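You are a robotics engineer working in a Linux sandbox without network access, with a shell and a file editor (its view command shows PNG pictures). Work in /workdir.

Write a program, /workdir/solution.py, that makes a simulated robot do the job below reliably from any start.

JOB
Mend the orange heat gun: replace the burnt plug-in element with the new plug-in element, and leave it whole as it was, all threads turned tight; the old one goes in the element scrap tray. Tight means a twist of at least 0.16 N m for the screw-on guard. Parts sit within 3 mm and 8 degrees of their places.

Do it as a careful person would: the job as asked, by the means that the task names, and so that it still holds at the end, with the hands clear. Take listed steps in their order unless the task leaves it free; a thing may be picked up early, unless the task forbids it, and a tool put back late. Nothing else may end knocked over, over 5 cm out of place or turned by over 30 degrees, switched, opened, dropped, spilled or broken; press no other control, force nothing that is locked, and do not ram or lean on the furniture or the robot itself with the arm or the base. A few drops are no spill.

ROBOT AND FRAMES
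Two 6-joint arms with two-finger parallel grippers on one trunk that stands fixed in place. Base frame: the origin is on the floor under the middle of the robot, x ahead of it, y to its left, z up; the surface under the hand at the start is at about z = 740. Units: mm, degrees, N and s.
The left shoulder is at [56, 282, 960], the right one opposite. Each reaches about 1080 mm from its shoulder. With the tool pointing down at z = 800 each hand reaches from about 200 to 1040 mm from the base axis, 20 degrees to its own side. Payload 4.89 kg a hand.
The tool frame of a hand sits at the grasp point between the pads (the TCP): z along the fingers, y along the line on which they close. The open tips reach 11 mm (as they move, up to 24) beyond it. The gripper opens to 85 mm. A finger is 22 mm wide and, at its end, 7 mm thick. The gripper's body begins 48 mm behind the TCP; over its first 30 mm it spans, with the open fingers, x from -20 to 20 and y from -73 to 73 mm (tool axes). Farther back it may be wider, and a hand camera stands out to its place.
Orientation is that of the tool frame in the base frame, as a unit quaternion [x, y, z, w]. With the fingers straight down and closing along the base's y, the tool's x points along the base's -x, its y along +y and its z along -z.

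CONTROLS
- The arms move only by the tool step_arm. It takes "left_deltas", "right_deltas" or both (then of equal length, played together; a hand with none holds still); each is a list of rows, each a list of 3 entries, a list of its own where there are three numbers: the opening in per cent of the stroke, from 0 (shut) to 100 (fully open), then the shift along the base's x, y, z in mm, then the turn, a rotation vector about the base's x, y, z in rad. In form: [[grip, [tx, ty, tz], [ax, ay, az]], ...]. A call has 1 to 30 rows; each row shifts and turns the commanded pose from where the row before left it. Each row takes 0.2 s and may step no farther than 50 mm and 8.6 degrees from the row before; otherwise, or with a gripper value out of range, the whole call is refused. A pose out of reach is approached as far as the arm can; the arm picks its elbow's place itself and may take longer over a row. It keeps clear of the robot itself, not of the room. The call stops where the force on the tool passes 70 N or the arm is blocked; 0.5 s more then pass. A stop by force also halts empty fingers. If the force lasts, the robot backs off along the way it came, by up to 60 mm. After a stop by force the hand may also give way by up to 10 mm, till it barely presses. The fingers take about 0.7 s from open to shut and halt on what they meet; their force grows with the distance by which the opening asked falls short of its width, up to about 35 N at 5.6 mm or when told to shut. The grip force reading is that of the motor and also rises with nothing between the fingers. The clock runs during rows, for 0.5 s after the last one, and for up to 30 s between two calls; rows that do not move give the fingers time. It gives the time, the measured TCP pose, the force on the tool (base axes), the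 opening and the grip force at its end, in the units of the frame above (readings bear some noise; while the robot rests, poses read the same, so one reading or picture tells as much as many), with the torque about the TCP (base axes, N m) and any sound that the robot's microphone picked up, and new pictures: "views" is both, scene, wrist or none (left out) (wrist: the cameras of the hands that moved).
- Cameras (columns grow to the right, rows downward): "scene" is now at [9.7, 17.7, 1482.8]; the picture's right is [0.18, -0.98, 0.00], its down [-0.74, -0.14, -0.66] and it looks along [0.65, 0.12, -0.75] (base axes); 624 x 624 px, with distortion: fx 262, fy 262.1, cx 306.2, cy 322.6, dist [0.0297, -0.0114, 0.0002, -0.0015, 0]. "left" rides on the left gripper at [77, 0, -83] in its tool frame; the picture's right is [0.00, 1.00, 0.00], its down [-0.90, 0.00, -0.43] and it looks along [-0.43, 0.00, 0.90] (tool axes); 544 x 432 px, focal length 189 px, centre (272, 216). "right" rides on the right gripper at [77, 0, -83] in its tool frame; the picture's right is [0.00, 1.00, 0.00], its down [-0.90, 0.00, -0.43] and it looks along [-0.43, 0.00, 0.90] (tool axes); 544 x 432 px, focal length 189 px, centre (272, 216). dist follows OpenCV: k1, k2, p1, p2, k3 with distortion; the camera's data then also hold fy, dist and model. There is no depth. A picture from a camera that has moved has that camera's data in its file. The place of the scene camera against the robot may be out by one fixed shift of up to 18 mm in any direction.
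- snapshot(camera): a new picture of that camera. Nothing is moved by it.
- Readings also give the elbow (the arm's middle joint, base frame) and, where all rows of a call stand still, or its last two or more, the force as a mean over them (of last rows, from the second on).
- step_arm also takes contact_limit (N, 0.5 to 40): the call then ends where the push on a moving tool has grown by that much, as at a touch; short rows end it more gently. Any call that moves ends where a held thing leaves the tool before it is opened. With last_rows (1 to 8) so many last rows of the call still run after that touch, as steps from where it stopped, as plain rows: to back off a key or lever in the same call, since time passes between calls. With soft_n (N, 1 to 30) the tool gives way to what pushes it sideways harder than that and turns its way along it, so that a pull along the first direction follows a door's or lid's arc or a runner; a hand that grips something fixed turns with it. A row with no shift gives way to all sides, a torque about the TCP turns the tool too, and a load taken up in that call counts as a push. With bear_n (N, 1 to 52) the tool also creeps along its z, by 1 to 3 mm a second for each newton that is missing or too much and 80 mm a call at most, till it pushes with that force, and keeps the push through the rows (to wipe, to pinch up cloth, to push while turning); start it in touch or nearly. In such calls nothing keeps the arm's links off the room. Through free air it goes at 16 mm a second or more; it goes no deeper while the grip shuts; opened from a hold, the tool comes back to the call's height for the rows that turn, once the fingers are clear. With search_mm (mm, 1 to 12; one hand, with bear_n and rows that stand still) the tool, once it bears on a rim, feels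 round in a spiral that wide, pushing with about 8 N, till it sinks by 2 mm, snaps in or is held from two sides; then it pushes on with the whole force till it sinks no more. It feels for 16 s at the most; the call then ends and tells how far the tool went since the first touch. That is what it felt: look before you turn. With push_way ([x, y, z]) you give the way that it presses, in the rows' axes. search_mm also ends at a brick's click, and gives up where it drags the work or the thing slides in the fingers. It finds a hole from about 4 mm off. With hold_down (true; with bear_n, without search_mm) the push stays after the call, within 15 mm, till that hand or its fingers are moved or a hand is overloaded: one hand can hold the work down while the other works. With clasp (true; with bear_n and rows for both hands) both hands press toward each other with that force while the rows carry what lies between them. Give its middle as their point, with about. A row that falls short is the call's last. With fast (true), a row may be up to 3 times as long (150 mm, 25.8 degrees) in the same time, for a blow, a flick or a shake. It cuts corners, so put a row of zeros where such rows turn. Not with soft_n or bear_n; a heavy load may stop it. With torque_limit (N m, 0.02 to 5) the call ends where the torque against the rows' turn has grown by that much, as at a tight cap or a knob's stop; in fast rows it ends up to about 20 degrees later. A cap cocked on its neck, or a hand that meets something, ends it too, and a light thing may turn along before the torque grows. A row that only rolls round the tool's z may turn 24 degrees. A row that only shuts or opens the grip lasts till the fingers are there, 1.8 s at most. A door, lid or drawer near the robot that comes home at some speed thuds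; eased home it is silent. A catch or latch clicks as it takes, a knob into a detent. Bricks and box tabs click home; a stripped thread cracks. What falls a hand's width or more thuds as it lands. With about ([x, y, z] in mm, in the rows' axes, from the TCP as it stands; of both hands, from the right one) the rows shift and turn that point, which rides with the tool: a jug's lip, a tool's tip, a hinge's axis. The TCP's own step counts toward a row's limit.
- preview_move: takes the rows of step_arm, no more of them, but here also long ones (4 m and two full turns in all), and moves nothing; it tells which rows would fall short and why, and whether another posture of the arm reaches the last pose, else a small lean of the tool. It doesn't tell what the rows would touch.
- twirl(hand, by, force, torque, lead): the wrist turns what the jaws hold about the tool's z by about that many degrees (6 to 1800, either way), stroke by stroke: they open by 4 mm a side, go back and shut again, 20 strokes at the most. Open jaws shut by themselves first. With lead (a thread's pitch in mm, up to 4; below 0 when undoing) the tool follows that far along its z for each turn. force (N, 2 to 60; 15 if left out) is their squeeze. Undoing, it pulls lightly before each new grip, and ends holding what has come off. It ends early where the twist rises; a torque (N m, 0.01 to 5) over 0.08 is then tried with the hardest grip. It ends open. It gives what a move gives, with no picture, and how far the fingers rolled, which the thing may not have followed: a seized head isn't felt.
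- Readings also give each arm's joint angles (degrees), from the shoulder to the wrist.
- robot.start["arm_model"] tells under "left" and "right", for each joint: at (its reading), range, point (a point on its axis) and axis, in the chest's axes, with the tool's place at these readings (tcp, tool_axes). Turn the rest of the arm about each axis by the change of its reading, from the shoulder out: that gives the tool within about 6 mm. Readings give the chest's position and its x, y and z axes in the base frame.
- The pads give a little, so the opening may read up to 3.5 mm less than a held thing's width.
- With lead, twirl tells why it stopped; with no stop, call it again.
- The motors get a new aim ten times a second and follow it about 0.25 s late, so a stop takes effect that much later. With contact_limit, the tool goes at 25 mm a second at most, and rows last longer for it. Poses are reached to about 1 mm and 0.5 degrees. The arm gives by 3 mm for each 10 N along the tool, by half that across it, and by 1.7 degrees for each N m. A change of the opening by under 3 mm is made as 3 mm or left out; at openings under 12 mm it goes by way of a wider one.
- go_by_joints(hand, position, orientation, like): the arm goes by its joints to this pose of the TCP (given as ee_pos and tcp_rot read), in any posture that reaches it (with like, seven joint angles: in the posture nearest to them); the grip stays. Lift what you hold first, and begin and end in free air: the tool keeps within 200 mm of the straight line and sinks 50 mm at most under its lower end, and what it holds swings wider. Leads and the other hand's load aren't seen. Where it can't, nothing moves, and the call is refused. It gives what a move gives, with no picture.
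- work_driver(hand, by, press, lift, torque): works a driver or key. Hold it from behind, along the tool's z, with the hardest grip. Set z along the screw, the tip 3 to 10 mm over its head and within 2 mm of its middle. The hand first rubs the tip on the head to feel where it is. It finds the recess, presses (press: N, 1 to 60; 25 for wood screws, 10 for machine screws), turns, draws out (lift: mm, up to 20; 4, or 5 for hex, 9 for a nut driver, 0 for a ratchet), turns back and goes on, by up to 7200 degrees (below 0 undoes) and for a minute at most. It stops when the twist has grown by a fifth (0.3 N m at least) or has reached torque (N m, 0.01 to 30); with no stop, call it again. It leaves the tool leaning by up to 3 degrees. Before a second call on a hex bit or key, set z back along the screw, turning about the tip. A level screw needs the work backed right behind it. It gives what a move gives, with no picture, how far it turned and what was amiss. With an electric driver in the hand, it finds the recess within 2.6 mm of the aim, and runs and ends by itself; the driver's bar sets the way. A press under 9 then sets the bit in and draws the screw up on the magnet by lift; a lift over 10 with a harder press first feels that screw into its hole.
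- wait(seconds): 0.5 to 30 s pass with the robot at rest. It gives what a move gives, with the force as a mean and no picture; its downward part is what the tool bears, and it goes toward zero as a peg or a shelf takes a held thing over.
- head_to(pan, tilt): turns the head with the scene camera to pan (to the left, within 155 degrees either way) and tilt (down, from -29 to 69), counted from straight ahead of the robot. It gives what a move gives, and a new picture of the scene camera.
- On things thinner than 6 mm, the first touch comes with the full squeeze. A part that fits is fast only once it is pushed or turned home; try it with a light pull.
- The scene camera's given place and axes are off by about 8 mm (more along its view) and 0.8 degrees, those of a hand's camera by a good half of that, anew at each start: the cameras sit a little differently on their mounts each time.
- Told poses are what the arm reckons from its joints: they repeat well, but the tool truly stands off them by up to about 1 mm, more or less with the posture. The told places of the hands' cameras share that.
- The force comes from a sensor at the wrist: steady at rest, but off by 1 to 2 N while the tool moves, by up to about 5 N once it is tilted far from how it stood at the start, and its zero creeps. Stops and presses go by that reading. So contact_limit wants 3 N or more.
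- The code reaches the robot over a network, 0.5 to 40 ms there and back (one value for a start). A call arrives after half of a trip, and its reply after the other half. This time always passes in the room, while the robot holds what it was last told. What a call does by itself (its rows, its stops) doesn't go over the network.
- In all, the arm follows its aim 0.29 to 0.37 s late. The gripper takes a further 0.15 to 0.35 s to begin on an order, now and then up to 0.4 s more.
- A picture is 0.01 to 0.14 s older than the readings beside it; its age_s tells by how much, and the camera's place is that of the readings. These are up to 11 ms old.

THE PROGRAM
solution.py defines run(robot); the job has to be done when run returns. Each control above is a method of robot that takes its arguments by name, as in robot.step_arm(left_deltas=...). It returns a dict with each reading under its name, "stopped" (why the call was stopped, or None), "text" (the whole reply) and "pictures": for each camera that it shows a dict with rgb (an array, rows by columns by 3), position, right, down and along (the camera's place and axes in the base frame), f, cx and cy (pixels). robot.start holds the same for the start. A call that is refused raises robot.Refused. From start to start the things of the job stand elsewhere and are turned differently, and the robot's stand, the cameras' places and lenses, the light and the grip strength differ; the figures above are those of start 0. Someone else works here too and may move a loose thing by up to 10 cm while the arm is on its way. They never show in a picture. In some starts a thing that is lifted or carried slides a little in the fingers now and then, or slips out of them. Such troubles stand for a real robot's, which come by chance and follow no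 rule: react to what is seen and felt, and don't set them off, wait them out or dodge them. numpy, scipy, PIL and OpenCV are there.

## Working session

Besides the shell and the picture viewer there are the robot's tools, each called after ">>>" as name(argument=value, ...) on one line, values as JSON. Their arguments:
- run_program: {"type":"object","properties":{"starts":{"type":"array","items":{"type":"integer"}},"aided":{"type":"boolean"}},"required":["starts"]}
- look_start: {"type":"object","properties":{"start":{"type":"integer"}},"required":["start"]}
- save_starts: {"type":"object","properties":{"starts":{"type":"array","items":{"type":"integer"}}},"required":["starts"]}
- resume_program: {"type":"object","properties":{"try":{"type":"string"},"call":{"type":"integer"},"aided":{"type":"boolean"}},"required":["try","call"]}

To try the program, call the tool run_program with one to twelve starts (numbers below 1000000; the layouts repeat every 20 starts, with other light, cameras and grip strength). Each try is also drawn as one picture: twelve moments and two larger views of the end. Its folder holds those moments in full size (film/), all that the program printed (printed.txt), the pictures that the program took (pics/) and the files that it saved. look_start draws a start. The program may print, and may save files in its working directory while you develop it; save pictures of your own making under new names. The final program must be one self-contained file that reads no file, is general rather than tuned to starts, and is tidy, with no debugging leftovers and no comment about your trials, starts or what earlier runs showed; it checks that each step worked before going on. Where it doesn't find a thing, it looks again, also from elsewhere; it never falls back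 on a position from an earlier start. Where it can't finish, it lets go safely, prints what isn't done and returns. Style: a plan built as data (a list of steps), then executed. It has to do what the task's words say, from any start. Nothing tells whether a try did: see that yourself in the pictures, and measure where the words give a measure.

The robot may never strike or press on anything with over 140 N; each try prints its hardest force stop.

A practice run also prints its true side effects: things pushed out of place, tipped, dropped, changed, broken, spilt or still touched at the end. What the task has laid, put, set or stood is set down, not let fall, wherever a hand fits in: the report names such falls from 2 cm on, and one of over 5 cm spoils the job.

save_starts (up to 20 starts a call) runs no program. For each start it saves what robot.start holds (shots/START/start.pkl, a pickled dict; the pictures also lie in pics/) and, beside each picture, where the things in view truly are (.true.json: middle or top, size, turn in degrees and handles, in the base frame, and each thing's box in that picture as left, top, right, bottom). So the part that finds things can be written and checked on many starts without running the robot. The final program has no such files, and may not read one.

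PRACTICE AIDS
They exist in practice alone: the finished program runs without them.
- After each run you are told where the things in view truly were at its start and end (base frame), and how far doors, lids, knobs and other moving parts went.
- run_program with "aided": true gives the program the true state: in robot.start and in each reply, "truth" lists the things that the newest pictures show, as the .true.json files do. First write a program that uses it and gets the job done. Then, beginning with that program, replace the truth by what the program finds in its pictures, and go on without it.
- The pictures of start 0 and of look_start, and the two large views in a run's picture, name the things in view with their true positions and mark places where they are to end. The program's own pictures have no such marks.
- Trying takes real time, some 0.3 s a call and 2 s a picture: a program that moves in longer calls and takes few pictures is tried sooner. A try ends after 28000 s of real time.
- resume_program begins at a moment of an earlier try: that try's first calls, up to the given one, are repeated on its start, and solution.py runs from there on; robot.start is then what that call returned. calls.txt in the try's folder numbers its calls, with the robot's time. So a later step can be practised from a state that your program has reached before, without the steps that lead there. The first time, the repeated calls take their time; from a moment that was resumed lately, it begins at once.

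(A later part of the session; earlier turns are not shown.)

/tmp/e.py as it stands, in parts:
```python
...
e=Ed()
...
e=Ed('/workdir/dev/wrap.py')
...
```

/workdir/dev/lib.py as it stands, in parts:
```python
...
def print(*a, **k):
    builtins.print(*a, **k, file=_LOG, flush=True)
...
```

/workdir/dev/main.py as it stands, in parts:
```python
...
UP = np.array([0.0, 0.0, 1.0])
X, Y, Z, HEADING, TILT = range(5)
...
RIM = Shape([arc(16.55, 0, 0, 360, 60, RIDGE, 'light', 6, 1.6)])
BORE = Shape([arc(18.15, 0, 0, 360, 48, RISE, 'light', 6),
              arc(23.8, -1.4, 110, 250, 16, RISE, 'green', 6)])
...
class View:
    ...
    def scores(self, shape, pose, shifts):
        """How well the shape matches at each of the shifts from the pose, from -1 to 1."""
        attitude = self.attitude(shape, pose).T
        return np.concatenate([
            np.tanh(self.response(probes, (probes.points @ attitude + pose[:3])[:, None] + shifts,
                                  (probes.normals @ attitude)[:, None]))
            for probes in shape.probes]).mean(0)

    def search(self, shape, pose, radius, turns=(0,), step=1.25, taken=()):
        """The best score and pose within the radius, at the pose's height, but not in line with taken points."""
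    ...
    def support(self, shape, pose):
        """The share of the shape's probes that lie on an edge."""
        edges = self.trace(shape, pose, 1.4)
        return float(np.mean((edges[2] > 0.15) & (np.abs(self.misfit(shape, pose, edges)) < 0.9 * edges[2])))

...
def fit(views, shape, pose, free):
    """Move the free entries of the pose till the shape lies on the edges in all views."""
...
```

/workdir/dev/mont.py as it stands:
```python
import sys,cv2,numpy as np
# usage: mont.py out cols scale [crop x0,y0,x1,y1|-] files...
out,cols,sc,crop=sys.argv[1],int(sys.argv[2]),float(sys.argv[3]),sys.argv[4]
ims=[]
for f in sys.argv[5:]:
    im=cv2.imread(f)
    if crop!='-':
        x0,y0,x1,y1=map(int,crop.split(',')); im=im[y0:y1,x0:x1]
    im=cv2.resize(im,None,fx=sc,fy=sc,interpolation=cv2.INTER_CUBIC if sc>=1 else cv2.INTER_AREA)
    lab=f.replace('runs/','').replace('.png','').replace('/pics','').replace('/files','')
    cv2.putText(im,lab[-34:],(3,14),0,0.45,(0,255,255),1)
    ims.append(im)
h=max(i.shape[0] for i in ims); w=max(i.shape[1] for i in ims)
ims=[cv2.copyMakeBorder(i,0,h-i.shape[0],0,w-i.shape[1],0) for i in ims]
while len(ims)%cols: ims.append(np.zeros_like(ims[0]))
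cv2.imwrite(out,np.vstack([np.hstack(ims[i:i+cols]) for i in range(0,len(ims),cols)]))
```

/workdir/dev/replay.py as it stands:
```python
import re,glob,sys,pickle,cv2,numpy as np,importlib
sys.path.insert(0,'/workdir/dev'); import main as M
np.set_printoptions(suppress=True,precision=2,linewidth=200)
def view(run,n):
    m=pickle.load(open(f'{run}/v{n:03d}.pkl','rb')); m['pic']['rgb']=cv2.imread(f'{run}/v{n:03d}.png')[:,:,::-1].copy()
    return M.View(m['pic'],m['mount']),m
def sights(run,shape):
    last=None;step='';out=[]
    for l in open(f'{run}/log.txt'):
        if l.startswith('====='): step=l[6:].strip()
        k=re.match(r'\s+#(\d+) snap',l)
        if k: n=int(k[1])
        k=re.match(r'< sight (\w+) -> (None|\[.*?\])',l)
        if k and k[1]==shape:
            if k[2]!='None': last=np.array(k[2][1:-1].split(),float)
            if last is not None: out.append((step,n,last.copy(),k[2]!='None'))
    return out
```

```bash
cd /workdir; sed -n '/put the tube/,$p' runs/043_start67/log.txt | head -75 | cut -c1-220; echo ...; sed -n '/put the tube/,$p' runs/043_start67/log.txt | grep "^[<>]" | grep -v "sight.*None" | tail -n +18 | cut -c1-130
```

```text
===== put the tube and its sleeve back
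  #265 [441] r step_ p=[601.8 69.3 1001.5] h=-83.0 z=[-0.3 -0.2] j7=-65.5 f=[-0.4 -0.2 -0.2] w=85.2 e=[-0.3 0.0 0.1][-0.2 0.3 -0.3] 
  #266 snapshot
< sight cap -> [601.9 69.39 963.41 -82.7 0. ] support 1.00
  #267 [444] r step_ p=[602.2 68.9 1001.1] h=97.1 z=[-0.1 0.1] j7=114.3 f=[-0.1 0.2 0.4] w=85.2 e=[0.1 -0.4 -0.3][0.1 0.0 -0.1] 
  #268 snapshot
< sight cap -> [602.32 68.94 963.41 -82.7 0. ] support 1.00
  #269 [446] r step_ p=[602.4 68.8 1001.1] h=-82.6 z=[0.1 -0.1] j7=-65.9 f=[0.0 0.1 -0.1] w=85.2 e=[0.3 -0.5 -0.3][-0.0 -0.2 0.2] 
< measure_on_gun cap -> [602.1 69.18 963.87 -82.7 0. ] 
> pick_up outlet tube
< grip_heading outlet tube -> -82.70 
  #271 [448] r step_ p=[601.8 69.3 1085.6] h=-82.6 z=[0.1 -0.1] j7=-65.8 f=[-0.4 -0.3 -0.4] w=60.3 e=[-0.3 0.0 0.2][-0.0 -0.2 0.2] 
  #273 [451] r step_ p=[401.3 -215.6 1085.6] h=-82.6 z=[0.1 -0.1] j7=-86.1 f=[-0.3 0.7 0.2] w=60.3 e=[0.1 0.4 0.2][-0.1 -0.1 0.1] 
  #274 [453] r step_ p=[401.1 -215.8 877.0] h=-82.6 z=[0.1 -0.1] j7=-86.1 f=[-0.3 0.4 0.5] w=60.3 e=[-0.1 0.2 -0.4][-0.1 -0.1 0.1] 
  #275 snapshot
< sight rim -> [ 401.4 -216.21 839.41 -82.7 0. ] support 1.00
< locate outlet tube -> [ 401.4 -216.21 839.41 -82.7 0. ] 
< grip_heading outlet tube -> -82.70 
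> grasp outlet tube [ 401.4 -216.21 839.41 -82.7 0. ] -82.70
  #276 [454] r step_ p=[400.0 -216.3 865.4] h=-82.6 z=[0.1 -0.1] j7=-86.1 f=[0.4 0.1 0.5] w=60.3 e=[-0.6 0.0 -0.0][-0.1 -0.1 0.1] 
  #277 snapshot
< sight rim -> [ 401.51 -216.18 839.41 -82.7 0. ] support 1.00
  #278 [457] r step_* p=[400.5 -215.9 814.4] h=-82.6 z=[0.1 -0.1] j7=-86.1 f=[-0.2 -0.3 0.8] w=60.3 e=[-0.1 0.4 -0.0][-0.1 -0.1 0.1] 
  #279 [458] r step_ p=[400.5 -215.9 814.5] h=-82.6 z=[0.1 -0.1] j7=-86.1 f=[-0.2 0.1 0.9] w=60.3 e=[-0.1 0.4 0.1][-0.1 -0.1 0.1] 
  #280 [460] r step_ p=[400.5 -215.9 814.5] h=-82.6 z=[0.1 -0.1] j7=-86.1 f=[-0.4 0.0 1.1] w=35.7 e=[-0.1 0.3 0.1][-0.1 -0.1 0.1] 
  #281 snapshot
< fit_in_hand view -> [ 401.33 -215.99 839. -82.62 0.37]  expected [ 401.28 -216.22 839.41 -82.62 -0.09] bias 0.00 support 0.97
< grasp outlet tube -> True 
  #282 [461] r step_ p=[400.2 -216.0 854.3] h=-82.6 z=[-0.2 0.1] j7=-86.2 f=[0.1 0.6 -1.2] w=35.1 e=[-0.4 0.2 -0.2][0.1 0.3 0.1] 
< pick_up outlet tube -> None 
  #284 [463] r step_ p=[400.3 -216.0 1085.6] h=-82.6 z=[-0.2 0.1] j7=-86.2 f=[0.0 0.0 -0.6] w=35.1 e=[-0.2 0.2 0.2][0.1 0.2 0.0] 
  #286 [466] r step_ p=[601.5 70.2 1084.7] h=-82.6 z=[-0.2 0.1] j7=-65.9 f=[0.0 -0.2 -0.5] w=35.1 e=[0.3 0.7 -0.7][0.1 0.2 0.1] 
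  #287 snapshot
< fit_in_hand view -> [ 602.63 68.75 1111.37 -82.62 -1.82]  expected [ 602.47 69.82 1109.6 -82.62 0.1 ] bias [ 0.01 0.23 -0.4 0. 0.45] support 0.23
< check_hold -> False  expected [ 602.47 69.82 1109.6 -82.62 0.1 ] bias [ 0.01 0.23 -0.4 0. 0.45]
< free_spot outlet tube -> [ 401.11 -216.01 839.41 -82.7 0. ] 
> set_down [ 401.11 -216.01 839.41 -82.7 0. ]
  #289 [469] r step_ p=[400.6 -215.2 1085.2] h=-82.7 z=[-0.3 0.1] j7=-86.0 f=[0.4 0.8 -0.1] w=35.1 e=[0.4 0.5 -0.2][0.1 0.3 -0.0] 
  #290 [471] r step_ p=[400.7 -214.9 965.4] h=-82.6 z=[0.0 -0.2] j7=-85.9 f=[0.0 0.1 0.5] w=0.0 ## heard: thud | stopped in row 5 (right hand): the held thing left the tool; the commanded pose is now the measured one
> find_dropped outlet tube
  #291 [473] r step_ p=[400.8 -215.0 965.4] h=-82.6 z=[0.1 -0.1] j7=-85.9 f=[-0.2 -0.2 0.7] w=84.9 e=[0.1 -0.1 0.0][0.1 -0.1 0.0] 
> retrieve outlet tube [ 400.7 -214.9 965.4]
> seek rim [ 400.7 -214.9 839.41 -82.7 0. ] 150 ([421.11 -80.99 799.41] [421.11 -80.99 774.41] [421.11 -80.99 749.41] [366.23 49.24 796.41] [366.23 49.24 771.41] [366.23 49.24 746.41] [ 565.07 -222.24 835.41] [ 565.07 -2
  #296 [474] r step_ p=[400.4 -215.1 969.6] h=-82.6 z=[0.1 -0.1] j7=-85.9 f=[0.4 0.3 -0.2] w=84.9 e=[-0.3 -0.2 0.2][0.1 -0.1 0.0] 
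  #298 [475] r step_ p=[400.5 -215.1 969.6] h=-82.6 z=[0.1 -0.1] j7=-85.9 f=[0.0 0.2 -0.3] w=84.9 e=[-0.2 -0.2 0.2][-0.1 -0.1 0.1] 
  #299 snapshot
< sight rim -> None
  #304 [478] r step_ p=[400.6 -215.0 1085.3] h=-82.6 z=[0.1 -0.1] j7=-85.9 f=[-0.5 0.1 -0.1] w=84.9 e=[-0.0 -0.1 -0.1][-0.1 -0.1 0.1] 
  #306 [479] r step_ p=[340.8 -265.0 1084.8] h=-82.7 z=[0.1 -0.1] j7=-93.0 f=[-0.3 0.7 -0.2] w=84.9 e=[0.1 -0.1 -0.6][-0.1 -0.1 -0.0] 
  #307 [481] r step_ p=[340.9 -264.9 969.8] h=-82.6 z=[0.1 -0.1] j7=-93.0 f=[0.5 0.2 0.8] w=84.9 e=[0.2 -0.0 0.4][-0.1 -0.1 0.1] 
  #308 snapshot
< sight rim -> [ 419.84 -242.82 839.41 -82.7 0. ] support 0.63
  #313 [483] r step_ p=[340.5 -264.7 1085.6] h=-82.6 z=[-0.2 -0.0] j7=-93.1 f=[-0.4 0.1 -0.6] w=84.9 e=[-0.2 0.2 0.2][0.0 0.2 0.1] 
  #315 [485] r step_ p=[340.4 -164.8 1085.6] h=-82.6 z=[-0.2 -0.0] j7=-75.8 f=[0.0 -0.6 -0.4] w=84.9 e=[-0.3 0.1 0.2][-0.0 0.2 0.1] 
  #316 [486] r step_ p=[341.2 -164.6 969.6] h=-82.6 z=[-0.1 0.1] j7=-75.8 f=[0.1 0.4 0.8] w=84.9 e=[0.5 0.3 0.2][0.1 0.1 0.1] 
  #317 snapshot
< sight rim -> None
  #322 [489] r step_ p=[340.7 -164.8 1085.2] h=-82.6 z=[-0.1 0.1] j7=-75.8 f=[-0.3 0.6 -0.1] w=84.9 e=[-0.1 0.0 -0.2][0.1 0.1 0.1] 
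  #324 [491] r step_ p=[400.7 -305.3 1085.1] h=-82.6 z=[-0.1 0.1] j7=-100.7 f=[-0.2 0.7 0.2] w=84.9 e=[0.0 -0.4 -0.3][0.1 0.1 0.1] 
  #325 [492] r step_ p=[400.3 -304.9 969.1] h=-82.6 z=[-0.2 -0.0] j7=-100.6 f=[0.5 0.2 0.7] w=84.9 e=[-0.4 0.0 -0.3][-0.0 0.2 0.1] 
  #326 snapshot
< sight rim -> None
  #331 [495] r step_ p=[400.7 -304.9 1085.3] h=-82.6 z=[-0.2 -0.0] j7=-100.6 f=[0.2 -0.2 -0.5] w=84.9 e=[0.1 0.0 -0.1][-0.0 0.1 0.1] 
  #333 [497] r step_ p=[290.6 -214.8 1085.2] h=-82.6 z=[-0.2 -0.0] j7=-81.4 f=[-0.2 0.3 -0.7] w=84.9 e=[-0.1 0.1 -0.2][-0.0 0.2 0.1] 
  #334 [498] r step_ p=[290.7 -215.2 969.2] h=-82.6 z=[-0.2 -0.0] j7=-81.6 f=[-0.1 0.2 0.3] w=84.9 e=[-0.0 -0.3 -0.2][-0.0 0.2 0.1] 
  #335 snapshot
< sight rim -> None
< seek rim -> None
> find_lying outlet tube [ 400.7 -214.9 965.4]
  #340 [501] r step_ p=[290.3 -215.4 1085.6] h=-82.6 z=[-0.1 0.1] j7=-81.6 f=[0.2 0.4 0.2] w=84.9 e=[-0.4 -0.4 0.2][0.1 0.0 0.1] 
  #342 [502] r step_ p=[401.1 -144.7 1085.1] h=-82.7 z=[0.3 0.2] j7=-76.2 f=[0.1 0.1 -0.3] w=84.9 e=[0.4 0.2 -0.3][0.2 -0.3 -0.0] 
  #343 snapshot
  #348 [505] r step_ p=[482.7 -137.0 1084.7] h=-82.7 z=[0.3 0.2] j7=-78.8 f=[-0.7 0.0 0.0] w=84.9 e=[-0.1 0.0 -0.7][0.2 -0.3 -0.0] 
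  #349 [506] r step_ p=[482.6 -137.4 931.3] h=-82.7 z=[0.1 0.1] j7=-78.8 f=[0.1 0.0 0.3] w=84.9 e=[-0.2 -0.4 -0.1][0.1 -0.1 -0.0] 
  #350 snapshot
...
> find_dropped outlet tube
> retrieve outlet tube [ 400.7 -214.9 965.4]
> seek rim [ 400.7 -214.9 839.41 -82.7 0. ] 150 ([421.11 -80.99 799.41] [421.11 -80.99 774.41] [421.11 -80.99 749.41] [366.23 49.2
< sight rim -> [ 419.84 -242.82 839.41 -82.7 0. ] support 0.63
< seek rim -> None
> find_lying outlet tube [ 400.7 -214.9 965.4]
< search_colours side_out -> (0.94 [ 491.15 -203.79 740. 8. 0. ])
< look_down_on outlet tube -> [ 491.15 -203.79 740. 8. 0. ] 
< find_lying outlet tube -> [ 491.15 -203.79 740. 8. 0. ] 
> stand_up outlet tube [ 491.15 -203.79 740. 8. 0. ]
< free_spot outlet tube -> [ 401.11 -216.01 839.41 -82.7 0. ] 
> take_fallen outlet tube [ 491.15 -203.79 740. 8. 0. ] 19 [ 8. 188.]
> seek rim [ 490.9 -203.4 839.41 -82.7 0. ] 150 ([421.11 -80.99 799.41] [421.11 -80.99 774.41] [421.11 -80.99 749.41] [366.23 49.2
< sight rim -> [ 454.69 -227.96 839.41 -82.7 0. ] support 0.60
< seek rim -> None
> find_lying outlet tube [ 490.9 -203.4 892.1]
< search_colours side_out -> (0.95 [ 491.32 -204.88 740. 8. 0. ])
< look_down_on outlet tube -> [ 491.32 -204.88 740. 8. 0. ] 
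< find_lying outlet tube -> [ 491.32 -204.88 740. 8. 0. ] 
> stand_up outlet tube [ 491.32 -204.88 740. 8. 0. ]
< free_spot outlet tube -> [ 401.11 -216.01 839.41 -82.7 0. ] 
> take_fallen outlet tube [ 491.32 -204.88 740. 8. 0. ] 19 [ 8. 188.]
> seek rim [ 491.5 -204.3 839.41 -82.7 0. ] 150 ([421.11 -80.99 799.41] [421.11 -80.99 774.41] [421.11 -80.99 749.41] [366.23 49.2
< sight rim -> [ 454.4 -227.79 839.41 -82.7 0. ] support 0.53
< seek rim -> None
> find_lying outlet tube [ 491.5 -204.3 891.5]
< search_colours side_out -> (0.94 [ 491.28 -205.19 740. 8. 0. ])
< look_down_on outlet tube -> [ 491.28 -205.19 740. 8. 0. ] 
< find_lying outlet tube -> [ 491.28 -205.19 740. 8. 0. ] 
> stand_up outlet tube [ 491.28 -205.19 740. 8. 0. ]
< free_spot outlet tube -> [ 401.11 -216.01 839.41 -82.7 0. ] 
> take_fallen outlet tube [ 491.28 -205.19 740. 8. 0. ] 19 [ 8. 188.]
> seek rim [ 491.1 -204.8 839.41 -82.7 0. ] 150 ([421.11 -80.99 799.41] [421.11 -80.99 774.41] [421.11 -80.99 749.41] [366.23 49.2
< sight rim -> [ 454.75 -228.3 839.41 -82.7 0. ] support 0.62
< seek rim -> None
> find_lying outlet tube [ 491.1 -204.8 891.4]
< search_colours side_out -> (0.96 [ 491.21 -205. 740. 8. 0. ])
< look_down_on outlet tube -> [ 491.21 -205. 740. 8. 0. ] 
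< find_lying outlet tube -> [ 491.21 -205. 740. 8. 0. ] 
> stand_up outlet tube [ 491.21 -205. 740. 8. 0. ]
< free_spot outlet tube -> [ 401.11 -216.01 839.41 -82.7 0. ] 
> take_fallen outlet tube [ 491.21 -205. 740. 8. 0. ] 19 [ 8. 188.]
> seek rim [ 490.9 -204.5 839.41 -82.7 0. ] 150 ([421.11 -80.99 799.41] [421.11 -80.99 774.41] [421.11 -80.99 749.41] [366.23 49.2
< sight rim -> [ 454.97 -228.47 839.41 -82.7 0. ] support 0.55
< seek rim -> None
> find_lying outlet tube [ 490.9 -204.5 891.6]
< search_colours side_out -> (0.95 [ 491.24 -204.9 740. 8. 0. ])
< look_down_on outlet tube -> [ 491.24 -204.9 740. 8. 0. ] 
< find_lying outlet tube -> [ 491.24 -204.9 740. 8. 0. ] 
> stand_up outlet tube [ 491.24 -204.9 740. 8. 0. ]
< free_spot outlet tube -> [ 401.11 -216.01 839.41 -82.7 0. ] 
> take_fallen outlet tube [ 491.24 -204.9 740. 8. 0. ] 19 [ 8. 188.]
> seek rim [ 491.1 -204.2 839.41 -82.7 0. ] 150 ([421.11 -80.99 799.41] [421.11 -80.99 774.41] [421.11 -80.99 749.41] [366.23 49.2
< sight rim -> [ 454.76 -228.21 839.41 -82.7 0. ] support 0.57
< seek rim -> None
> find_lying outlet tube [ 491.1 -204.2 891.2]
< search_colours side_out -> (0.94 [ 490.99 -204.95 740. 8. 0. ])
< look_down_on outlet tube -> [ 490.99 -204.95 740. 8. 0. ] 
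< find_lying outlet tube -> [ 490.99 -204.95 740. 8. 0. ] 
> stand_up outlet tube [ 490.99 -204.95 740. 8. 0. ]
< free_spot outlet tube -> [ 401.11 -216.01 839.41 -82.7 0. ] 
> take_fallen outlet tube [ 490.99 -204.95 740. 8. 0. ] 19 [ 8. 188.]
```

View /workdir/runs/043_start67/film.png

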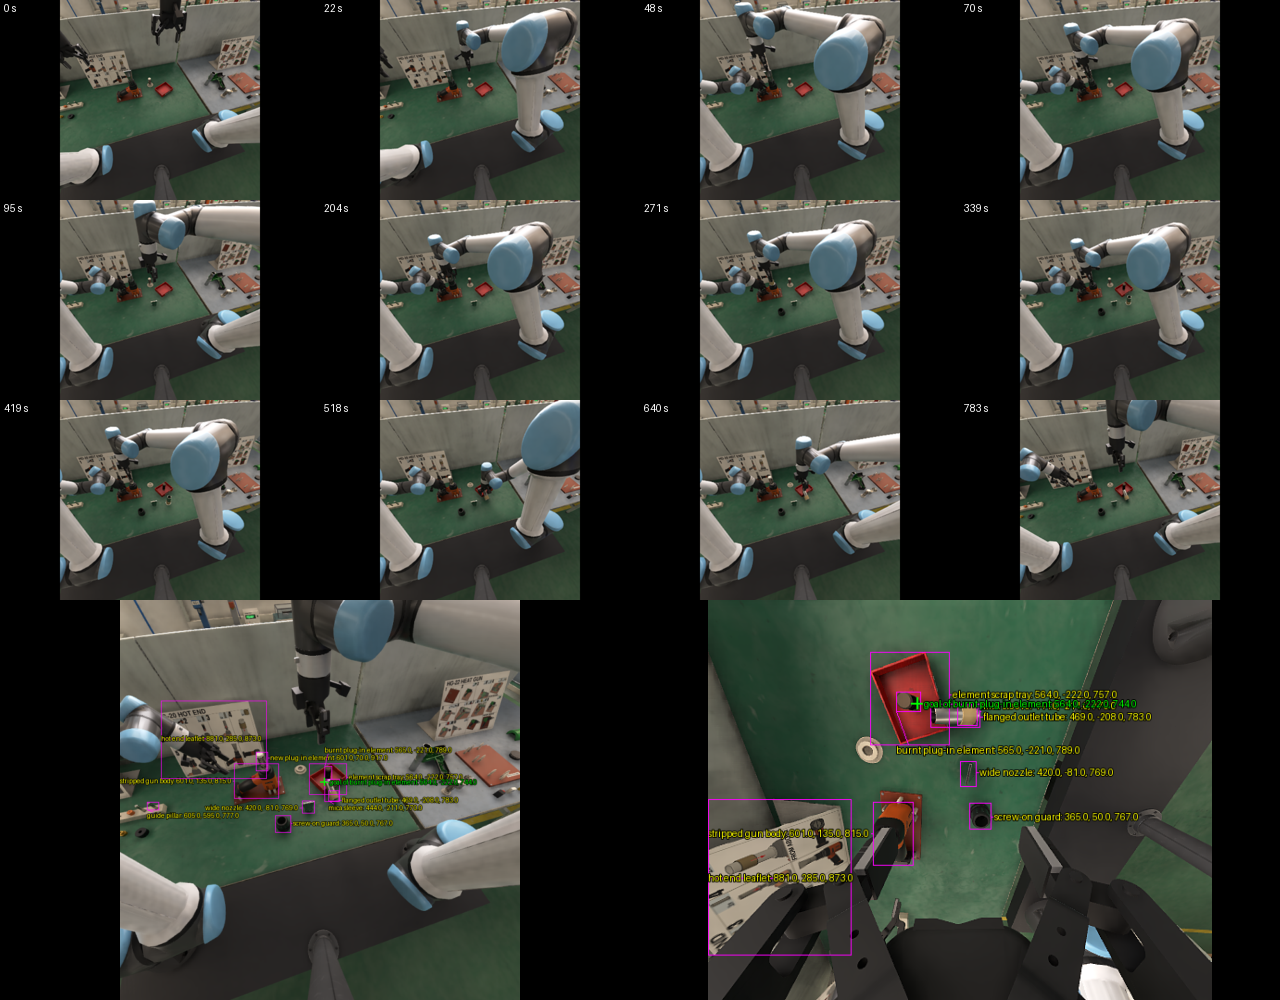

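```bash
cd /workdir; sed -n '/> take_fallen/,+8p' runs/043_start67/log.txt | head -20 | cut -c1-200; python3 dev/mont.py pics/m.png 3 1 - runs/043_start67/v{281,287,350}.png; grep -h "left the tool" runs/*/log.txt | wc -l; grep "left the tool" runs/*/log.txt | cut -c1-120
```

```text
> take_fallen outlet tube [ 491.15 -203.79 740. 8. 0. ] 19 [ 8. 188.]
  #352 [509] r step_ p=[482.3 -137.3 1085.3] h=-82.7 z=[0.1 0.1] j7=-78.8 f=[-0.2 -0.1 -0.5] w=62.1 e=[-0.5 -0.2 -0.1][0.1 -0.1 -0.0] 
  #354 [512] r step_ p=[490.9 -203.2 1085.6] h=-172.0 z=[0.1 0.1] j7=2.5 f=[-0.2 0.7 -0.3] w=62.1 e=[-0.1 -0.2 0.2][0.1 -0.1 0.0] 
  #355 [514] r step_ p=[490.8 -203.4 838.4] h=-172.0 z=[0.1 0.1] j7=2.5 f=[-0.3 0.0 0.2] w=62.1 e=[-0.2 -0.4 -0.0][0.1 -0.1 0.0] 
  #356 [517] r step_* p=[491.1 -203.2 793.3] h=-172.0 z=[0.1 0.0] j7=2.6 f=[0.1 0.6 1.6] w=62.1 ## stopped in row 2 (right hand): TOUCH
  #357 [518] r step_ p=[491.1 -203.3 793.4] h=-172.0 z=[0.1 0.0] j7=2.5 f=[-0.4 0.4 1.6] w=62.1 e=[0.0 -0.1 0.1][-0.0 0.0 0.0] 
  #358 [520] r step_ p=[490.9 -203.4 892.1] h=-172.0 z=[0.1 0.1] j7=2.5 f=[-0.2 0.5 -0.3] w=62.1 e=[-0.2 -0.2 0.7][0.1 0.0 0.0] 
> seek rim [ 490.9 -203.4 839.41 -82.7 0. ] 150 ([421.11 -80.99 799.41] [421.11 -80.99 774.41] [421.11 -80.99 749.41] [366.23 49.24 796.41] [366.23 49.24 771.41] [366.23 49.24 746.41] [ 565.07 -222.24
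  #363 [522] r step_ p=[491.0 -202.9 1085.4] h=-172.0 z=[0.1 0.1] j7=2.5 f=[0.1 -0.4 -0.6] w=84.9 e=[-0.1 0.3 -0.0][0.1 0.0 0.0] 
> take_fallen outlet tube [ 491.32 -204.88 740. 8. 0. ] 19 [ 8. 188.]
  #419 [559] r step_ p=[483.0 -129.7 1085.3] h=-82.9 z=[0.1 0.2] j7=-77.9 f=[0.5 0.6 -0.6] w=62.1 e=[0.1 0.2 -0.1][0.2 -0.1 -0.1] 
  #421 [562] r step_ p=[491.4 -203.9 1085.4] h=-171.9 z=[-0.0 0.2] j7=2.3 f=[-0.3 0.8 -0.1] w=62.1 e=[0.2 0.2 -0.0][0.2 0.0 0.1] 
  #422 [565] r step_ p=[491.5 -204.4 837.8] h=-171.9 z=[-0.0 0.2] j7=2.1 f=[0.7 0.4 0.3] w=62.1 e=[0.3 -0.3 -0.6][0.2 0.0 0.1] 
  #423 [567] r step_* p=[491.6 -204.2 793.5] h=-171.7 z=[0.0 0.0] j7=2.3 f=[-0.1 0.4 1.5] w=62.1 ## stopped in row 2 (right hand): TOUCH
  #424 [568] r step_ p=[491.6 -204.2 793.5] h=-171.7 z=[-0.0 0.1] j7=2.2 f=[-0.3 0.3 0.6] w=62.1 e=[0.0 0.0 0.0][0.1 0.0 0.0] 
  #425 [570] r step_ p=[491.5 -204.3 891.5] h=-171.9 z=[-0.3 -0.1] j7=2.3 f=[0.6 0.5 -0.3] w=62.1 e=[-0.1 -0.1 0.1][-0.1 0.3 -0.1] 
> seek rim [ 491.5 -204.3 839.41 -82.7 0. ] 150 ([421.11 -80.99 799.41] [421.11 -80.99 774.41] [421.11 -80.99 749.41] [366.23 49.24 796.41] [366.23 49.24 771.41] [366.23 49.24 746.41] [ 565.07 -222.24
  #430 [572] r step_ p=[491.2 -204.5 1085.4] h=-171.9 z=[-0.3 -0.1] j7=2.3 f=[-0.3 -0.3 -1.1] w=84.9 e=[-0.4 -0.3 -0.0][-0.1 0.3 -0.1] 
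> take_fallen outlet tube [ 491.28 -205.19 740. 8. 0. ] 19 [ 8. 188.]
  #486 [609] r step_ p=[482.8 -129.8 1086.0] h=-82.6 z=[0.0 -0.0] j7=-78.0 f=[0.3 0.3 -1.0] w=62.1 e=[-0.0 0.3 0.6][0.0 -0.0 0.1] 
15
runs/018_start8/log.txt:[146] r go p=[648.8 170.5 1050.5] rv=[0.0 0.1 107.2] f=[0.2 -0.5 0.2] w=0.0 gf=40.2 ## stopped i
runs/026_start15/log.txt:  #61 [74] r step_ p=[650.3 71.1 1065.9] h=-82.5 z=[0.1 0.1] j7=-67.9 f=[0.2 -0.1 -0.5] w=29.4 
runs/027_start15/log.txt:  #63 [79] r step_ p=[651.4 70.4 1064.9] h=-82.5 z=[-0.0 0.2] j7=-67.9 f=[0.1 -0.4 -0.8] w=29.4
runs/027_start15/log.txt:  #246 [470] r step_ p=[510.7 126.4 864.8] h=-97.7 z=[0.0 0.0] j7=-42.8 f=[-0.3 0.6 -0.6] w=24.
runs/027_start18/log.txt:  #276 [586] r step_ p=[430.8 39.4 1048.9] h=-83.2 z=[0.0 -0.2] j7=-58.7 f=[0.5 -0.1 -0.7] w=0.
runs/027_start2/log.txt:  #295 [610] r step_ p=[425.6 -35.2 808.1] h=-83.0 z=[-0.1 -0.2] j7=-65.0 f=[0.6 -0.3 1.6] w=19.
runs/033_start0/log.txt:  #156 [235] r step_ p=[370.6 74.1 800.9] h=90.2 z=[-0.2 49.4] j7=131.2 f=[-0.8 0.4 -0.4] w=31.8
runs/034_start0/log.txt:  #263 [430] r step_ p=[367.0 -253.0 891.3] h=-88.1 z=[-1.1 35.2] j7=-119.3 f=[-1.3 0.1 -0.2] w=
runs/035_start18/log.txt:  #105 [248] r step_* p=[652.4 119.4 1031.5] h=-82.6 z=[-0.1 0.1] j7=-64.8 f=[0.6 -0.1 -0.8] w=
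runs/036_start45/log.txt:  #245 [403] r step_ p=[445.8 -156.2 1000.3] h=-82.3 z=[0.3 0.2] j7=-79.9 f=[0.1 -0.2 1.0] w=24
runs/037_start50/log.txt:  #99 [241] r step_* p=[648.9 70.3 973.6] h=-82.5 z=[-0.3 -0.2] j7=-67.8 f=[1.1 0.0 -1.0] w=35.
runs/040_start0/log.txt:  #452 [621] r step_ p=[528.1 6.9 1060.7] h=-82.1 z=[0.2 0.2] j7=-67.7 f=[1.1 0.2 -0.3] w=0.0 ##
runs/040_start56/log.txt:  #74 [88] r step_* p=[479.7 108.4 794.4] h=-92.5 z=[0.4 11.9] j7=-50.3 f=[-0.9 0.2 0.7] w=30.4
runs/040_start56/log.txt:  #903 [1056] r step_ p=[467.3 -25.0 845.5] h=-82.4 z=[-1.7 11.9] j7=-71.9 f=[-0.7 0.2 0.9] w=2
runs/043_start67/log.txt:  #290 [471] r step_ p=[400.7 -214.9 965.4] h=-82.6 z=[0.0 -0.2] j7=-85.9 f=[0.0 0.1 0.5] w=0.0
```

View /workdir/pics/m.png

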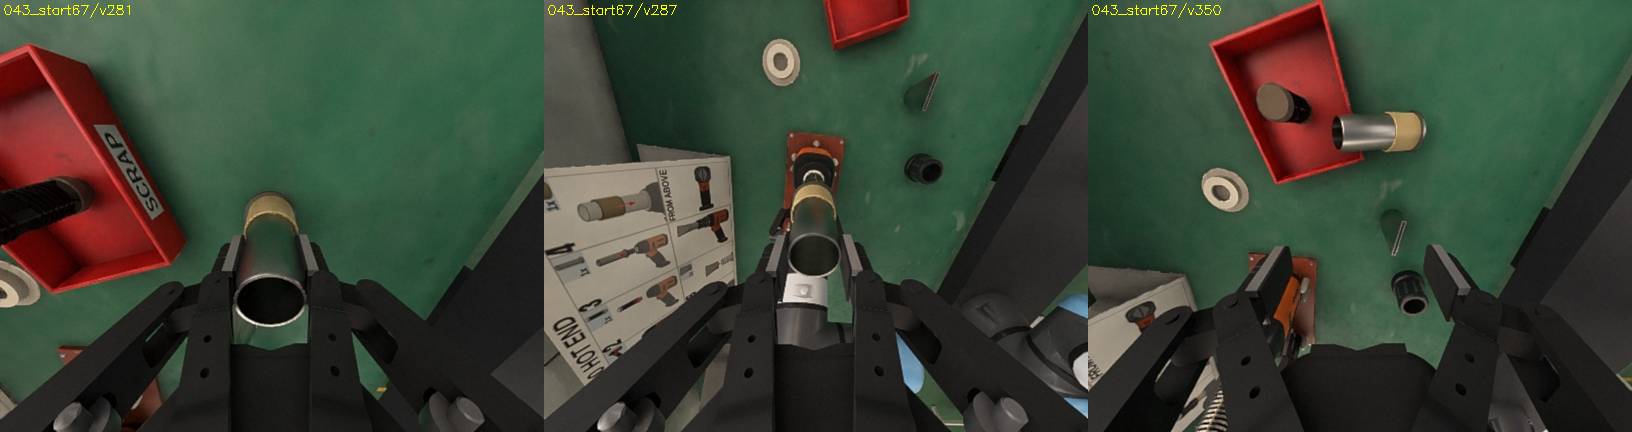

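```bash
cd /workdir; python3 - <<'E'
import re,glob,numpy as np
for run in sorted(glob.glob('runs/0[234]*_*')):
    try: L=open(run+'/log.txt').read().split('\n')
    except: continue
    step=''
    for i,l in enumerate(L):
        if l.startswith('====='): step=l[6:22]
        k=re.match(r'< check_hold -> False T\[(\w+ ?\w*) \[(.*?)\] top (\d+) yaw (-?\d+) tilt (\d+)\] expected \[(.*?)\]',l)
        if k:
            c=np.array(k[2].split(','),float); e=np.array(k[6].split(),float)
            print(run[5:],step,k[1],'dxy',(c[:2]-e[:2]).round(1),'dz',round(int(k[3])-e[2],1),'yaw',k[4],'tilt',k[5])
E
echo; python3 - <<'E'
import re,glob,numpy as np
for run in sorted(glob.glob('/workdir/runs/03[5-9]*_*')+glob.glob('/workdir/runs/04*_*')):
    try: L=open(run+'/log.txt').read().split('\n')
    except: continue
    for i,l in enumerate(L):
        k=re.match(r'> lower_onto (.*?) \[(.*?)\]',l)
        if k:
            z=[];j=i+1
            while not L[j].startswith(('< lower_onto','> ','=')) and j<len(L)-1:
                m=re.search(r'step_\* p=\[\S+ \S+ (\S+)\].*TOUCH',L[j])
                if m: z.append(round(float(m[1])-float(k[2].split()[2]),1))
                j+=1
            if len(z)>1: print(run[14:],k[1],z,L[j].split('->')[-1][:6])
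E
```

```text
021_start16 unscrew the guar guard dxy [0.1 2.8] dz -2.4 yaw -4 tilt 2
023_start16 put the burnt el burnt dxy [-0.5  1.5] dz -1.4 yaw -90 tilt 0
024_start1 put the guard do guard dxy [0.4 0.6] dz -0.0 yaw -3 tilt 0
024_start1 put the burnt el burnt dxy [0.7 0.4] dz -1.4 yaw -90 tilt 0
024_start1 plug the new ele new p dxy [ 0.1 -0.4] dz -1.8 yaw -92 tilt 0
024_start16 put the burnt el burnt dxy [-0.6  1.3] dz -1.8 yaw -90 tilt 0
024_start2 put the guard do guard dxy [-0.2 -0.4] dz 0.4 yaw 0 tilt 0
024_start2 put the tube dow tube dxy [-0.3 -1. ] dz -6.0 yaw -93 tilt 0
026_start13 push the nozzle  nozzle dxy [ 0.6 -0.1] dz 2.9 yaw -92 tilt 1
026_start13 push the nozzle  nozzle dxy [0.1 0.2] dz 3.2 yaw -92 tilt 1
026_start13 push the nozzle  nozzle dxy [ 0.5 -0.2] dz -8.0 yaw -92 tilt 3
026_start13 push the nozzle  nozzle dxy [ 0.3 -0.5] dz -8.6 yaw -92 tilt 3
026_start14 put the burnt el burnt dxy [0.1 1.3] dz 0.3 yaw -90 tilt 0
026_start2 put the burnt el burnt dxy [-0.1 -0.1] dz -2.7 yaw -93 tilt 0
026_start2 screw the guard  guard dxy [-0.  -0.3] dz -0.6 yaw 0 tilt 0
026_start2 screw the guard  guard dxy [-0.3 -0.2] dz -0.9 yaw -1 tilt 0
026_start4 screw the guard  guard dxy [ 0.5 -0. ] dz -1.4 yaw -1 tilt 0
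026_start4 screw the guard  guard dxy [0.5 0.1] dz -0.2 yaw -1 tilt 1
026_start5 put the burnt el burnt dxy [0.5 0.6] dz -0.4 yaw -90 tilt 0
027_start13 plug the new ele new p dxy [2.  0.1] dz -18.2 yaw -93 tilt 0
027_start2 put the tube and tube dxy [-1.2  0.4] dz -11.4 yaw -94 tilt 0
034_start0 lift the tube an tube dxy [-1.8 -0.1] dz -39.8 yaw -94 tilt 0
034_start0 put the tube and tube dxy [-1.8  0.6] dz -6.5 yaw -94 tilt 0
034_start0 screw the guard  guard dxy [-1.6  0.4] dz -4.1 yaw -15 tilt 0
035_start18 put the tube and tube dxy [-1.1  0.5] dz -3.5 yaw -93 tilt 0
035_start2 put the tube and tube dxy [-1.2 -0.5] dz -9.5 yaw -93 tilt 0
040_start0 plug the new ele new p dxy [-1.8  0.6] dz -18.0 yaw -94 tilt 0
040_start0 put the tube and tube dxy [-1.7  0.8] dz -3.1 yaw -92 tilt 1
040_start3 plug the new ele new p dxy [-1.5 -1.3] dz -5.4 yaw -94 tilt 0
040_start3 screw the guard  guard dxy [-1.5 -1.7] dz -3.7 yaw -93 tilt 1
040_start3 screw the guard  guard dxy [-0.9 -1.8] dz -3.8 yaw -94 tilt 0
040_start56 plug the new ele new p dxy [-1.8  0.2] dz -13.6 yaw -94 tilt 0
040_start56 plug the new ele new p dxy [-2.4  0.4] dz -22.2 yaw -94 tilt 0
040_start56 plug the new ele new p dxy [-2.5  0.9] dz -14.7 yaw -94 tilt 1
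040_start56 plug the new ele new p dxy [-2.6  0.6] dz -12.4 yaw -94 tilt 1
040_start56 put the tube and tube dxy [-2.   0.6] dz -6.9 yaw -93 tilt 1
040_start56 put the tube and tube dxy [ -0.1 -19.1] dz -31.5 yaw -95 tilt 25
040_start56 put the tube and tube dxy [ -0.8 -19.4] dz -31.4 yaw -95 tilt 25
040_start56 put the tube and tube dxy [-2.5 -0.5] dz -5.6 yaw -94 tilt 1
041_start2 put the tube and tube dxy [-1.2 -0.8] dz -4.6 yaw -92 tilt 0
041_start2 push the nozzle  nozzle dxy [-0.9 -1.4] dz 1.4 yaw -94 tilt 0
042_start56 plug the new ele new p dxy [-2.2  1.3] dz -5.5 yaw -93 tilt 1
042_start56 plug the new ele new p dxy [-2.2  1.4] dz -15.3 yaw -94 tilt 2
042_start56 put the tube and tube dxy [-2.9 -0. ] dz -6.4 yaw -93 tilt 1
042_start56 push the nozzle  nozzle dxy [-2.7  1.3] dz -3.5 yaw -90 tilt 0

035_start2 outlet tube [-18.1, -18.2, -18.6, -18.7, -18.7, -18.7, -18.5, -18.6, -18.9, -18.9]  False
040_start56 new element [12.0, 12.3, 12.2, 12.2, 12.2, 12.1, 12.1, 12.1, 12.1, 12.0, 12.0]  False
040_start56 new element [12.3, 6.2, 6.3, 6.4, 6.4, 6.4, 6.4, 6.3, 6.2, 6.3, 6.3]  False
040_start56 new element [11.2, 5.0, 5.0, 5.0, 5.0, 5.1, 5.1, 5.1, 5.1, 4.8, 4.7]  False
040_start56 new element [1.4, -5.2]  True 
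042_start56 new element [0.4, -5.8]  True 
043_start59 new element [-1.5, -1.5, -1.4, -1.4, -1.5, -1.5, -1.7, -1.7, -1.5, -1.5]  False
043_start65 guard [35.9, 35.0, 34.6, 34.0, 34.2, 32.6, 37.3, 36.9, 41.4, 40.5]  False
```

```bash
cd /workdir; cat > dev/t20.py <<'E'
from replay import *
from main import *
for run in sorted(glob.glob('/workdir/runs/03[4-9]_*')+glob.glob('/workdir/runs/04*_*')):
    try: L=open(run+'/log.txt').read().split('\n')
    except: continue
    for i,l in enumerate(L):
        if l.startswith('====='): step=l[6:22]
        k=re.match(r'\s+#(\d+) snap',l)
        if k: n=int(k[1])
        k=re.match(r'< check_hold -> (\w+) (.*?)expected \[(.*?)\] bias (.*)',l)
        if k and L[i-1].startswith('< fit_in_hand') and ('tube' in step or 'guard' in step):
            shape=RIM if 'tube' in step else BORE
            e=np.array(k[3].split(),float)+np.array(k[4].strip('[] ').split(),float)
            v,m=view(run,n)
            drops=np.arange(0,51 if shape is RIM else 17)[:,None]*UP
            sc=v.scores(shape,e,-drops); d=drops[sc.argmax()]; e[:3]-=d
            seen=fit([v],shape,e,(X,Y,Z,TILT)); ch=seen-e; ray=e[:3]-v.origin
            a=np.linalg.norm(np.cross(ch[:3],ray))/np.linalg.norm(ray); s=v.support(shape,seen)
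            ok=s>0.55 and a<1.8 and np.linalg.norm(ch[:3])<6 and abs(ch[TILT])<2.5
            if k[1]=='False' or not ok or d[2]>3: print(run[14:],step,k[1],'->',ok,'drop',d[2],'score %.2f sup %.2f across %.1f'%(sc.max(),s,a),ch[[0,1,2,4]],k[2][-28:])
E
cd dev; python3 t20.py; sed -n '/> lower_onto guard/,/< lower_onto/p' ../runs/043_start65/log.txt | head -30 | cut -c1-170
```

```text
034_start0 lift the tube an False -> True drop 38.0 score 0.93 sup 0.97 across 0.3 [ 0.06  1.92 -2.12  0.9 ] 89] top 838 yaw -94 tilt 0] 
034_start0 put the tube and False -> True drop 6.0 score 1.00 sup 0.90 across 0.5 [-0.49  0.37 -0.13  0.85] 3] top 1072 yaw -94 tilt 0] 
034_start0 screw the guard  False -> True drop 3.0 score 0.82 sup 0.81 across 0.7 [ 0.22  0.3  -1.26  0.75] 2] top 1049 yaw -15 tilt 0] 
035_start18 put the tube and False -> True drop 4.0 score 1.00 sup 1.00 across 0.4 [0.05 0.15 0.34 0.01] 6] top 1075 yaw -93 tilt 0] 
035_start2 put the tube and False -> True drop 8.0 score 1.00 sup 1.00 across 0.1 [-0.02  0.79 -0.6   0.08] 1] top 1070 yaw -93 tilt 0] 
036_start42 screw the guard  False -> False drop 0.0 score 0.26 sup 0.80 across 2.4 [ 0.02 -0.13  3.8  -0.42]  
036_start45 put the tube and False -> True drop 11.0 score 1.00 sup 1.00 across 0.2 [-0.15 -0.07 -0.16  0.22]  
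036_start45 put the tube and False -> True drop 5.0 score 1.00 sup 1.00 across 0.2 [-0.25  0.31 -0.26  0.32]  
037_start49 screw the guard  True -> False drop 0.0 score 0.27 sup 0.83 across 2.2 [-0.09  0.25  3.08 -0.05]  
037_start51 put the tube and False -> True drop 4.0 score 1.00 sup 0.82 across 0.5 [-0.49  0.17 -0.5   0.9 ]  
037_start56 put the tube and False -> True drop 0.0 score 0.79 sup 0.85 across 0.5 [ 0.84 -2.9   1.45  0.19]  
037_start56 put the tube and False -> False drop 7.0 score 0.32 sup 0.85 across 1.2 [ 0.6  -2.12  2.41  2.92]  
037_start56 put the tube and False -> True drop 0.0 score 0.82 sup 0.82 across 0.4 [ 0.7  -3.09  1.53  0.1 ]  
037_start56 put the tube and False -> True drop 0.0 score 0.85 sup 0.85 across 0.6 [ 0.95 -3.06  1.44 -0.1 ]  
037_start56 put the tube and False -> True drop 0.0 score 0.76 sup 0.82 across 0.5 [ 0.98 -4.09  1.57 -0.32]  
037_start56 put the tube and False -> True drop 0.0 score 0.69 sup 0.82 across 0.8 [ 1.26 -3.74  1.81 -0.17]  
037_start56 put the tube and False -> True drop 0.0 score 0.69 sup 0.83 across 0.8 [ 1.24 -3.45  1.66 -0.34]  
037_start56 put the tube and False -> True drop 0.0 score 0.65 sup 0.83 across 0.8 [ 1.26 -3.9   1.87 -0.11]  
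037_start56 put the tube and False -> True drop 0.0 score 0.38 sup 0.83 across 0.7 [ 1.02 -3.61  2.06 -0.14]  
037_start56 put the tube and False -> True drop 0.0 score 0.94 sup 0.80 across 0.2 [ 0.48 -2.75  1.16 -0.02]  
040_start0 put the tube and False -> True drop 2.0 score 1.00 sup 0.82 across 0.4 [ 0.18 -0.11 -0.31 -0.34] 6] top 1075 yaw -92 tilt 1] 
040_start3 screw the guard  False -> True drop 2.0 score 0.81 sup 0.77 across 0.6 [ 0.15 -0.29 -0.6  -0.46] 2] top 1050 yaw -93 tilt 1] 
040_start3 screw the guard  False -> True drop 3.0 score 0.78 sup 0.80 across 0.3 [ 0.15  1.06 -1.24  1.28] 3] top 1051 yaw -94 tilt 0] 
040_start56 put the tube and False -> False drop 5.0 score 0.37 sup 0.77 across 0.9 [ 0.69 -2.12  0.15  2.53] 4] top 1074 yaw -93 tilt 1] 
040_start56 put the tube and False -> False drop 33.0 score 0.18 sup 0.32 across 1.5 [-0.66 -5.1   4.97 -1.83] ] top 1049 yaw -95 tilt 25] 
040_start56 put the tube and False -> False drop 8.0 score 0.19 sup 0.23 across 0.4 [-0.36  3.19 -1.19  5.75] 4] top 850 yaw -95 tilt 25] 
040_start56 put the tube and False -> True drop 4.0 score 0.38 sup 0.80 across 0.9 [ 0.86 -3.39  0.74  2.01] 5] top 1075 yaw -94 tilt 1] 
041_start2 put the tube and False -> True drop 3.0 score 1.00 sup 0.98 across 0.2 [-0.15  0.13  0.11 -0.27] 6] top 1105 yaw -92 tilt 0] 
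042_start56 put the tube and False -> True drop 3.0 score 0.23 sup 0.83 across 0.8 [ 0.81 -2.15  0.1   1.37] 6] top 1105 yaw -93 tilt 1] 
042_start56 put the tube and True -> False drop 36.0 score 0.21 sup 0.22 across 2.5 [ 0.11 -2.23 -1.52 15.73] 0] top 1109 yaw -93 tilt 0] 
043_start58 put the tube and False -> False drop 38.0 score 0.93 sup 0.98 across 0.2 [-0.13  2.07 -2.58  3.28]  
043_start58 put the tube and False -> True drop 38.0 score 0.96 sup 1.00 across 0.3 [ 0.05  1.64 -2.01  0.74]  
043_start59 lift the tube an False -> True drop 29.0 score 0.99 sup 0.98 across 0.2 [-0.11  0.1   0.14  0.3 ]  
043_start62 put the tube and False -> True drop 39.0 score 0.70 sup 0.87 across 0.7 [-0.44 -0.8   0.16  0.85]  
043_start62 put the tube and False -> True drop 39.0 score 0.91 sup 0.93 across 0.7 [-0.39  0.56 -1.77  2.29]  
043_start62 put the tube and False -> True drop 3.0 score 1.00 sup 0.97 across 0.3 [-0.1  -0.37 -0.02  0.22]  
043_start66 screw the guard  False -> False drop 1.0 score 0.77 sup 0.75 across 0.4 [-0.1   0.5  -0.01  2.61]  
043_start67 put the tube and False -> True drop 34.0 score 1.00 sup 1.00 across 0.3 [-0.08  0.06 -0.59  1.58]  
> lower_onto guard [599.89 217.86 928.17 -82.36 0. ]
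  #287 [446] r step_* p=[600.9 218.0 1051.2] h=-82.5 z=[-0.2 -0.0] j7=-57.0 f=[0.1 -0.4 0.2] w=51.5 e=[0.6 -0.4 0.0][-0.0 0.1 -0.1] 
  #288 [446] r step_ p=[600.8 218.0 1051.1] h=-82.5 z=[-0.2 -0.0] j7=-57.0 f=[0.1 -0.3 0.1] w=51.5 e=[0.5 -0.4 -0.1][-0.0 0.2 -0.1] 
  #289 [451] r step_* p=[600.9 218.0 964.1] h=-82.5 z=[0.2 -0.1] j7=-56.9 f=[0.0 -0.3 0.7] w=51.5 ## stopped in row 4 (right hand): TOUCH
  #290 [452] r step_* p=[600.7 218.0 963.2] h=-82.5 z=[0.3 -0.1] j7=-56.9 f=[-0.2 -0.2 -0.9] w=51.5 ## stopped in row 1 (right hand): TOUCH
  #291 [453] r step_ p=[600.7 218.0 969.3] h=-82.5 z=[0.2 -0.1] j7=-56.9 f=[0.7 -0.1 -1.2] w=51.5 e=[0.0 0.0 1.1][0.1 0.1 0.0] 
  #292 [454] r step_ p=[600.1 219.7 968.3] h=-82.5 z=[-0.1 -0.2] j7=-56.9 f=[1.6 -2.0 -1.8] w=51.5 e=[-0.2 -0.0 -0.2][-0.2 0.1 -0.1] 
  #293 [455] r step_* p=[599.5 219.9 962.8] h=-82.5 z=[-0.2 -0.2] j7=-56.9 f=[0.5 -0.7 0.0] w=51.5 ## stopped in row 1 (right hand): TOUCH
  #294 [456] r step_* p=[600.0 219.6 962.2] h=-82.5 z=[-0.2 -0.3] j7=-56.9 f=[0.0 -0.6 0.5] w=51.5 ## stopped in row 1 (right hand): TOUCH
  #295 [457] r step_ p=[600.1 219.4 967.0] h=-82.5 z=[-0.1 -0.1] j7=-56.9 f=[0.1 -0.3 -0.1] w=51.5 e=[0.1 -0.2 -0.2][0.2 -0.2 -0.0] 
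  #296 [458] r step_ p=[600.2 217.4 967.0] h=-82.0 z=[-0.1 0.4] j7=-57.6 f=[0.0 -0.1 -0.3] w=51.5 e=[-0.1 0.3 -0.2][0.4 0.1 0.4] 
  #297 [460] r step_* p=[600.3 217.9 962.4] h=-82.0 z=[-0.1 0.4] j7=-57.6 f=[-0.4 0.0 0.7] w=51.5 ## stopped in row 1 (right hand): TOUCH
  #298 [461] r step_* p=[600.5 217.5 960.8] h=-82.0 z=[0.1 0.4] j7=-57.6 f=[-0.2 -0.5 -0.5] w=51.2 ## stopped in row 1 (right hand): TOUCH
  #299 [462] r step_ p=[600.8 217.6 965.9] h=-82.0 z=[0.1 0.4] j7=-57.6 f=[0.0 -0.8 -0.1] w=51.2 e=[0.3 0.1 0.1][-0.0 0.0 -0.0] 
  #300 [463] r step_ p=[601.3 218.5 966.1] h=-82.5 z=[0.1 -0.1] j7=-57.0 f=[0.0 -0.3 -0.2] w=51.2 e=[-0.3 0.1 0.3][-0.1 -0.1 -0.1] 
  #301 [464] r step_* p=[601.3 218.7 965.5] h=-82.5 z=[0.1 -0.1] j7=-57.0 f=[-0.5 0.0 0.4] w=51.2 ## stopped in row 1 (right hand): TOUCH
  #302 [465] r step_* p=[600.9 218.2 965.1] h=-82.5 z=[0.0 -0.0] j7=-57.0 f=[0.5 0.2 -0.2] w=51.2 ## stopped in row 1 (right hand): TOUCH
  #303 [466] r step_ p=[601.7 218.6 970.1] h=-82.5 z=[0.1 -0.1] j7=-57.0 f=[0.1 0.0 -0.5] w=51.2 e=[0.8 0.4 0.0][-0.1 -0.1 -0.0] 
  #304 [467] r step_ p=[599.7 218.4 969.8] h=-82.5 z=[0.1 -0.1] j7=-56.9 f=[0.5 0.2 -0.4] w=51.2 e=[0.7 -0.0 -0.3][-0.1 -0.1 -0.1] 
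  #305 [468] r step_ p=[599.7 218.4 969.7] h=-82.5 z=[0.1 -0.1] j7=-56.9 f=[0.1 -0.2 -0.5] w=51.2 e=[0.7 -0.0 -0.4][-0.1 -0.1 -0.1] 
  #306 [469] r step_ p=[599.7 218.4 969.7] h=-82.5 z=[0.1 -0.1] j7=-56.9 f=[0.2 0.3 -0.4] w=51.2 e=[0.7 -0.0 -0.4][-0.1 -0.1 -0.1] 
  #307 [470] r step_* p=[599.0 218.1 969.6] h=-82.5 z=[0.1 -0.1] j7=-56.9 f=[0.4 -0.3 0.5] w=51.2 ## stopped in row 1 (right hand): TOUCH
  #308 [471] r step_* p=[599.1 218.2 968.7] h=-82.5 z=[0.1 -0.1] j7=-56.9 f=[0.1 -0.6 0.1] w=51.2 ## stopped in row 1 (right hand): TOUCH
  #309 [472] r step_ p=[599.3 218.3 973.7] h=-82.5 z=[0.1 -0.1] j7=-56.9 f=[0.2 -0.3 -0.9] w=51.2 e=[0.2 0.1 0.0][0.0 0.0 0.0] 
< lower_onto guard -> False 
> lower_onto guard [599.15 218.16 928.17 -82.36 0. ]
  #346 [517] r step_* p=[599.9 218.0 1051.3] h=-81.9 z=[-0.1 -0.2] j7=-57.5 f=[0.2 0.1 -0.2] w=50.9 e=[0.3 -0.1 0.1][-0.2 0.0 0.4] 
  #347 [518] r step_ p=[599.8 218.0 1051.4] h=-81.9 z=[-0.1 -0.2] j7=-57.5 f=[0.4 0.2 -0.1] w=50.9 e=[0.2 -0.3 0.2][-0.2 0.1 0.5] 
  #348 [523] r step_* p=[599.6 218.7 942.2] h=-82.5 z=[-0.1 -0.2] j7=-57.0 f=[-0.6 0.9 0.9] w=50.9 ## stopped in row 4 (right hand): TOUCH
< lower_onto guard -> True 
```

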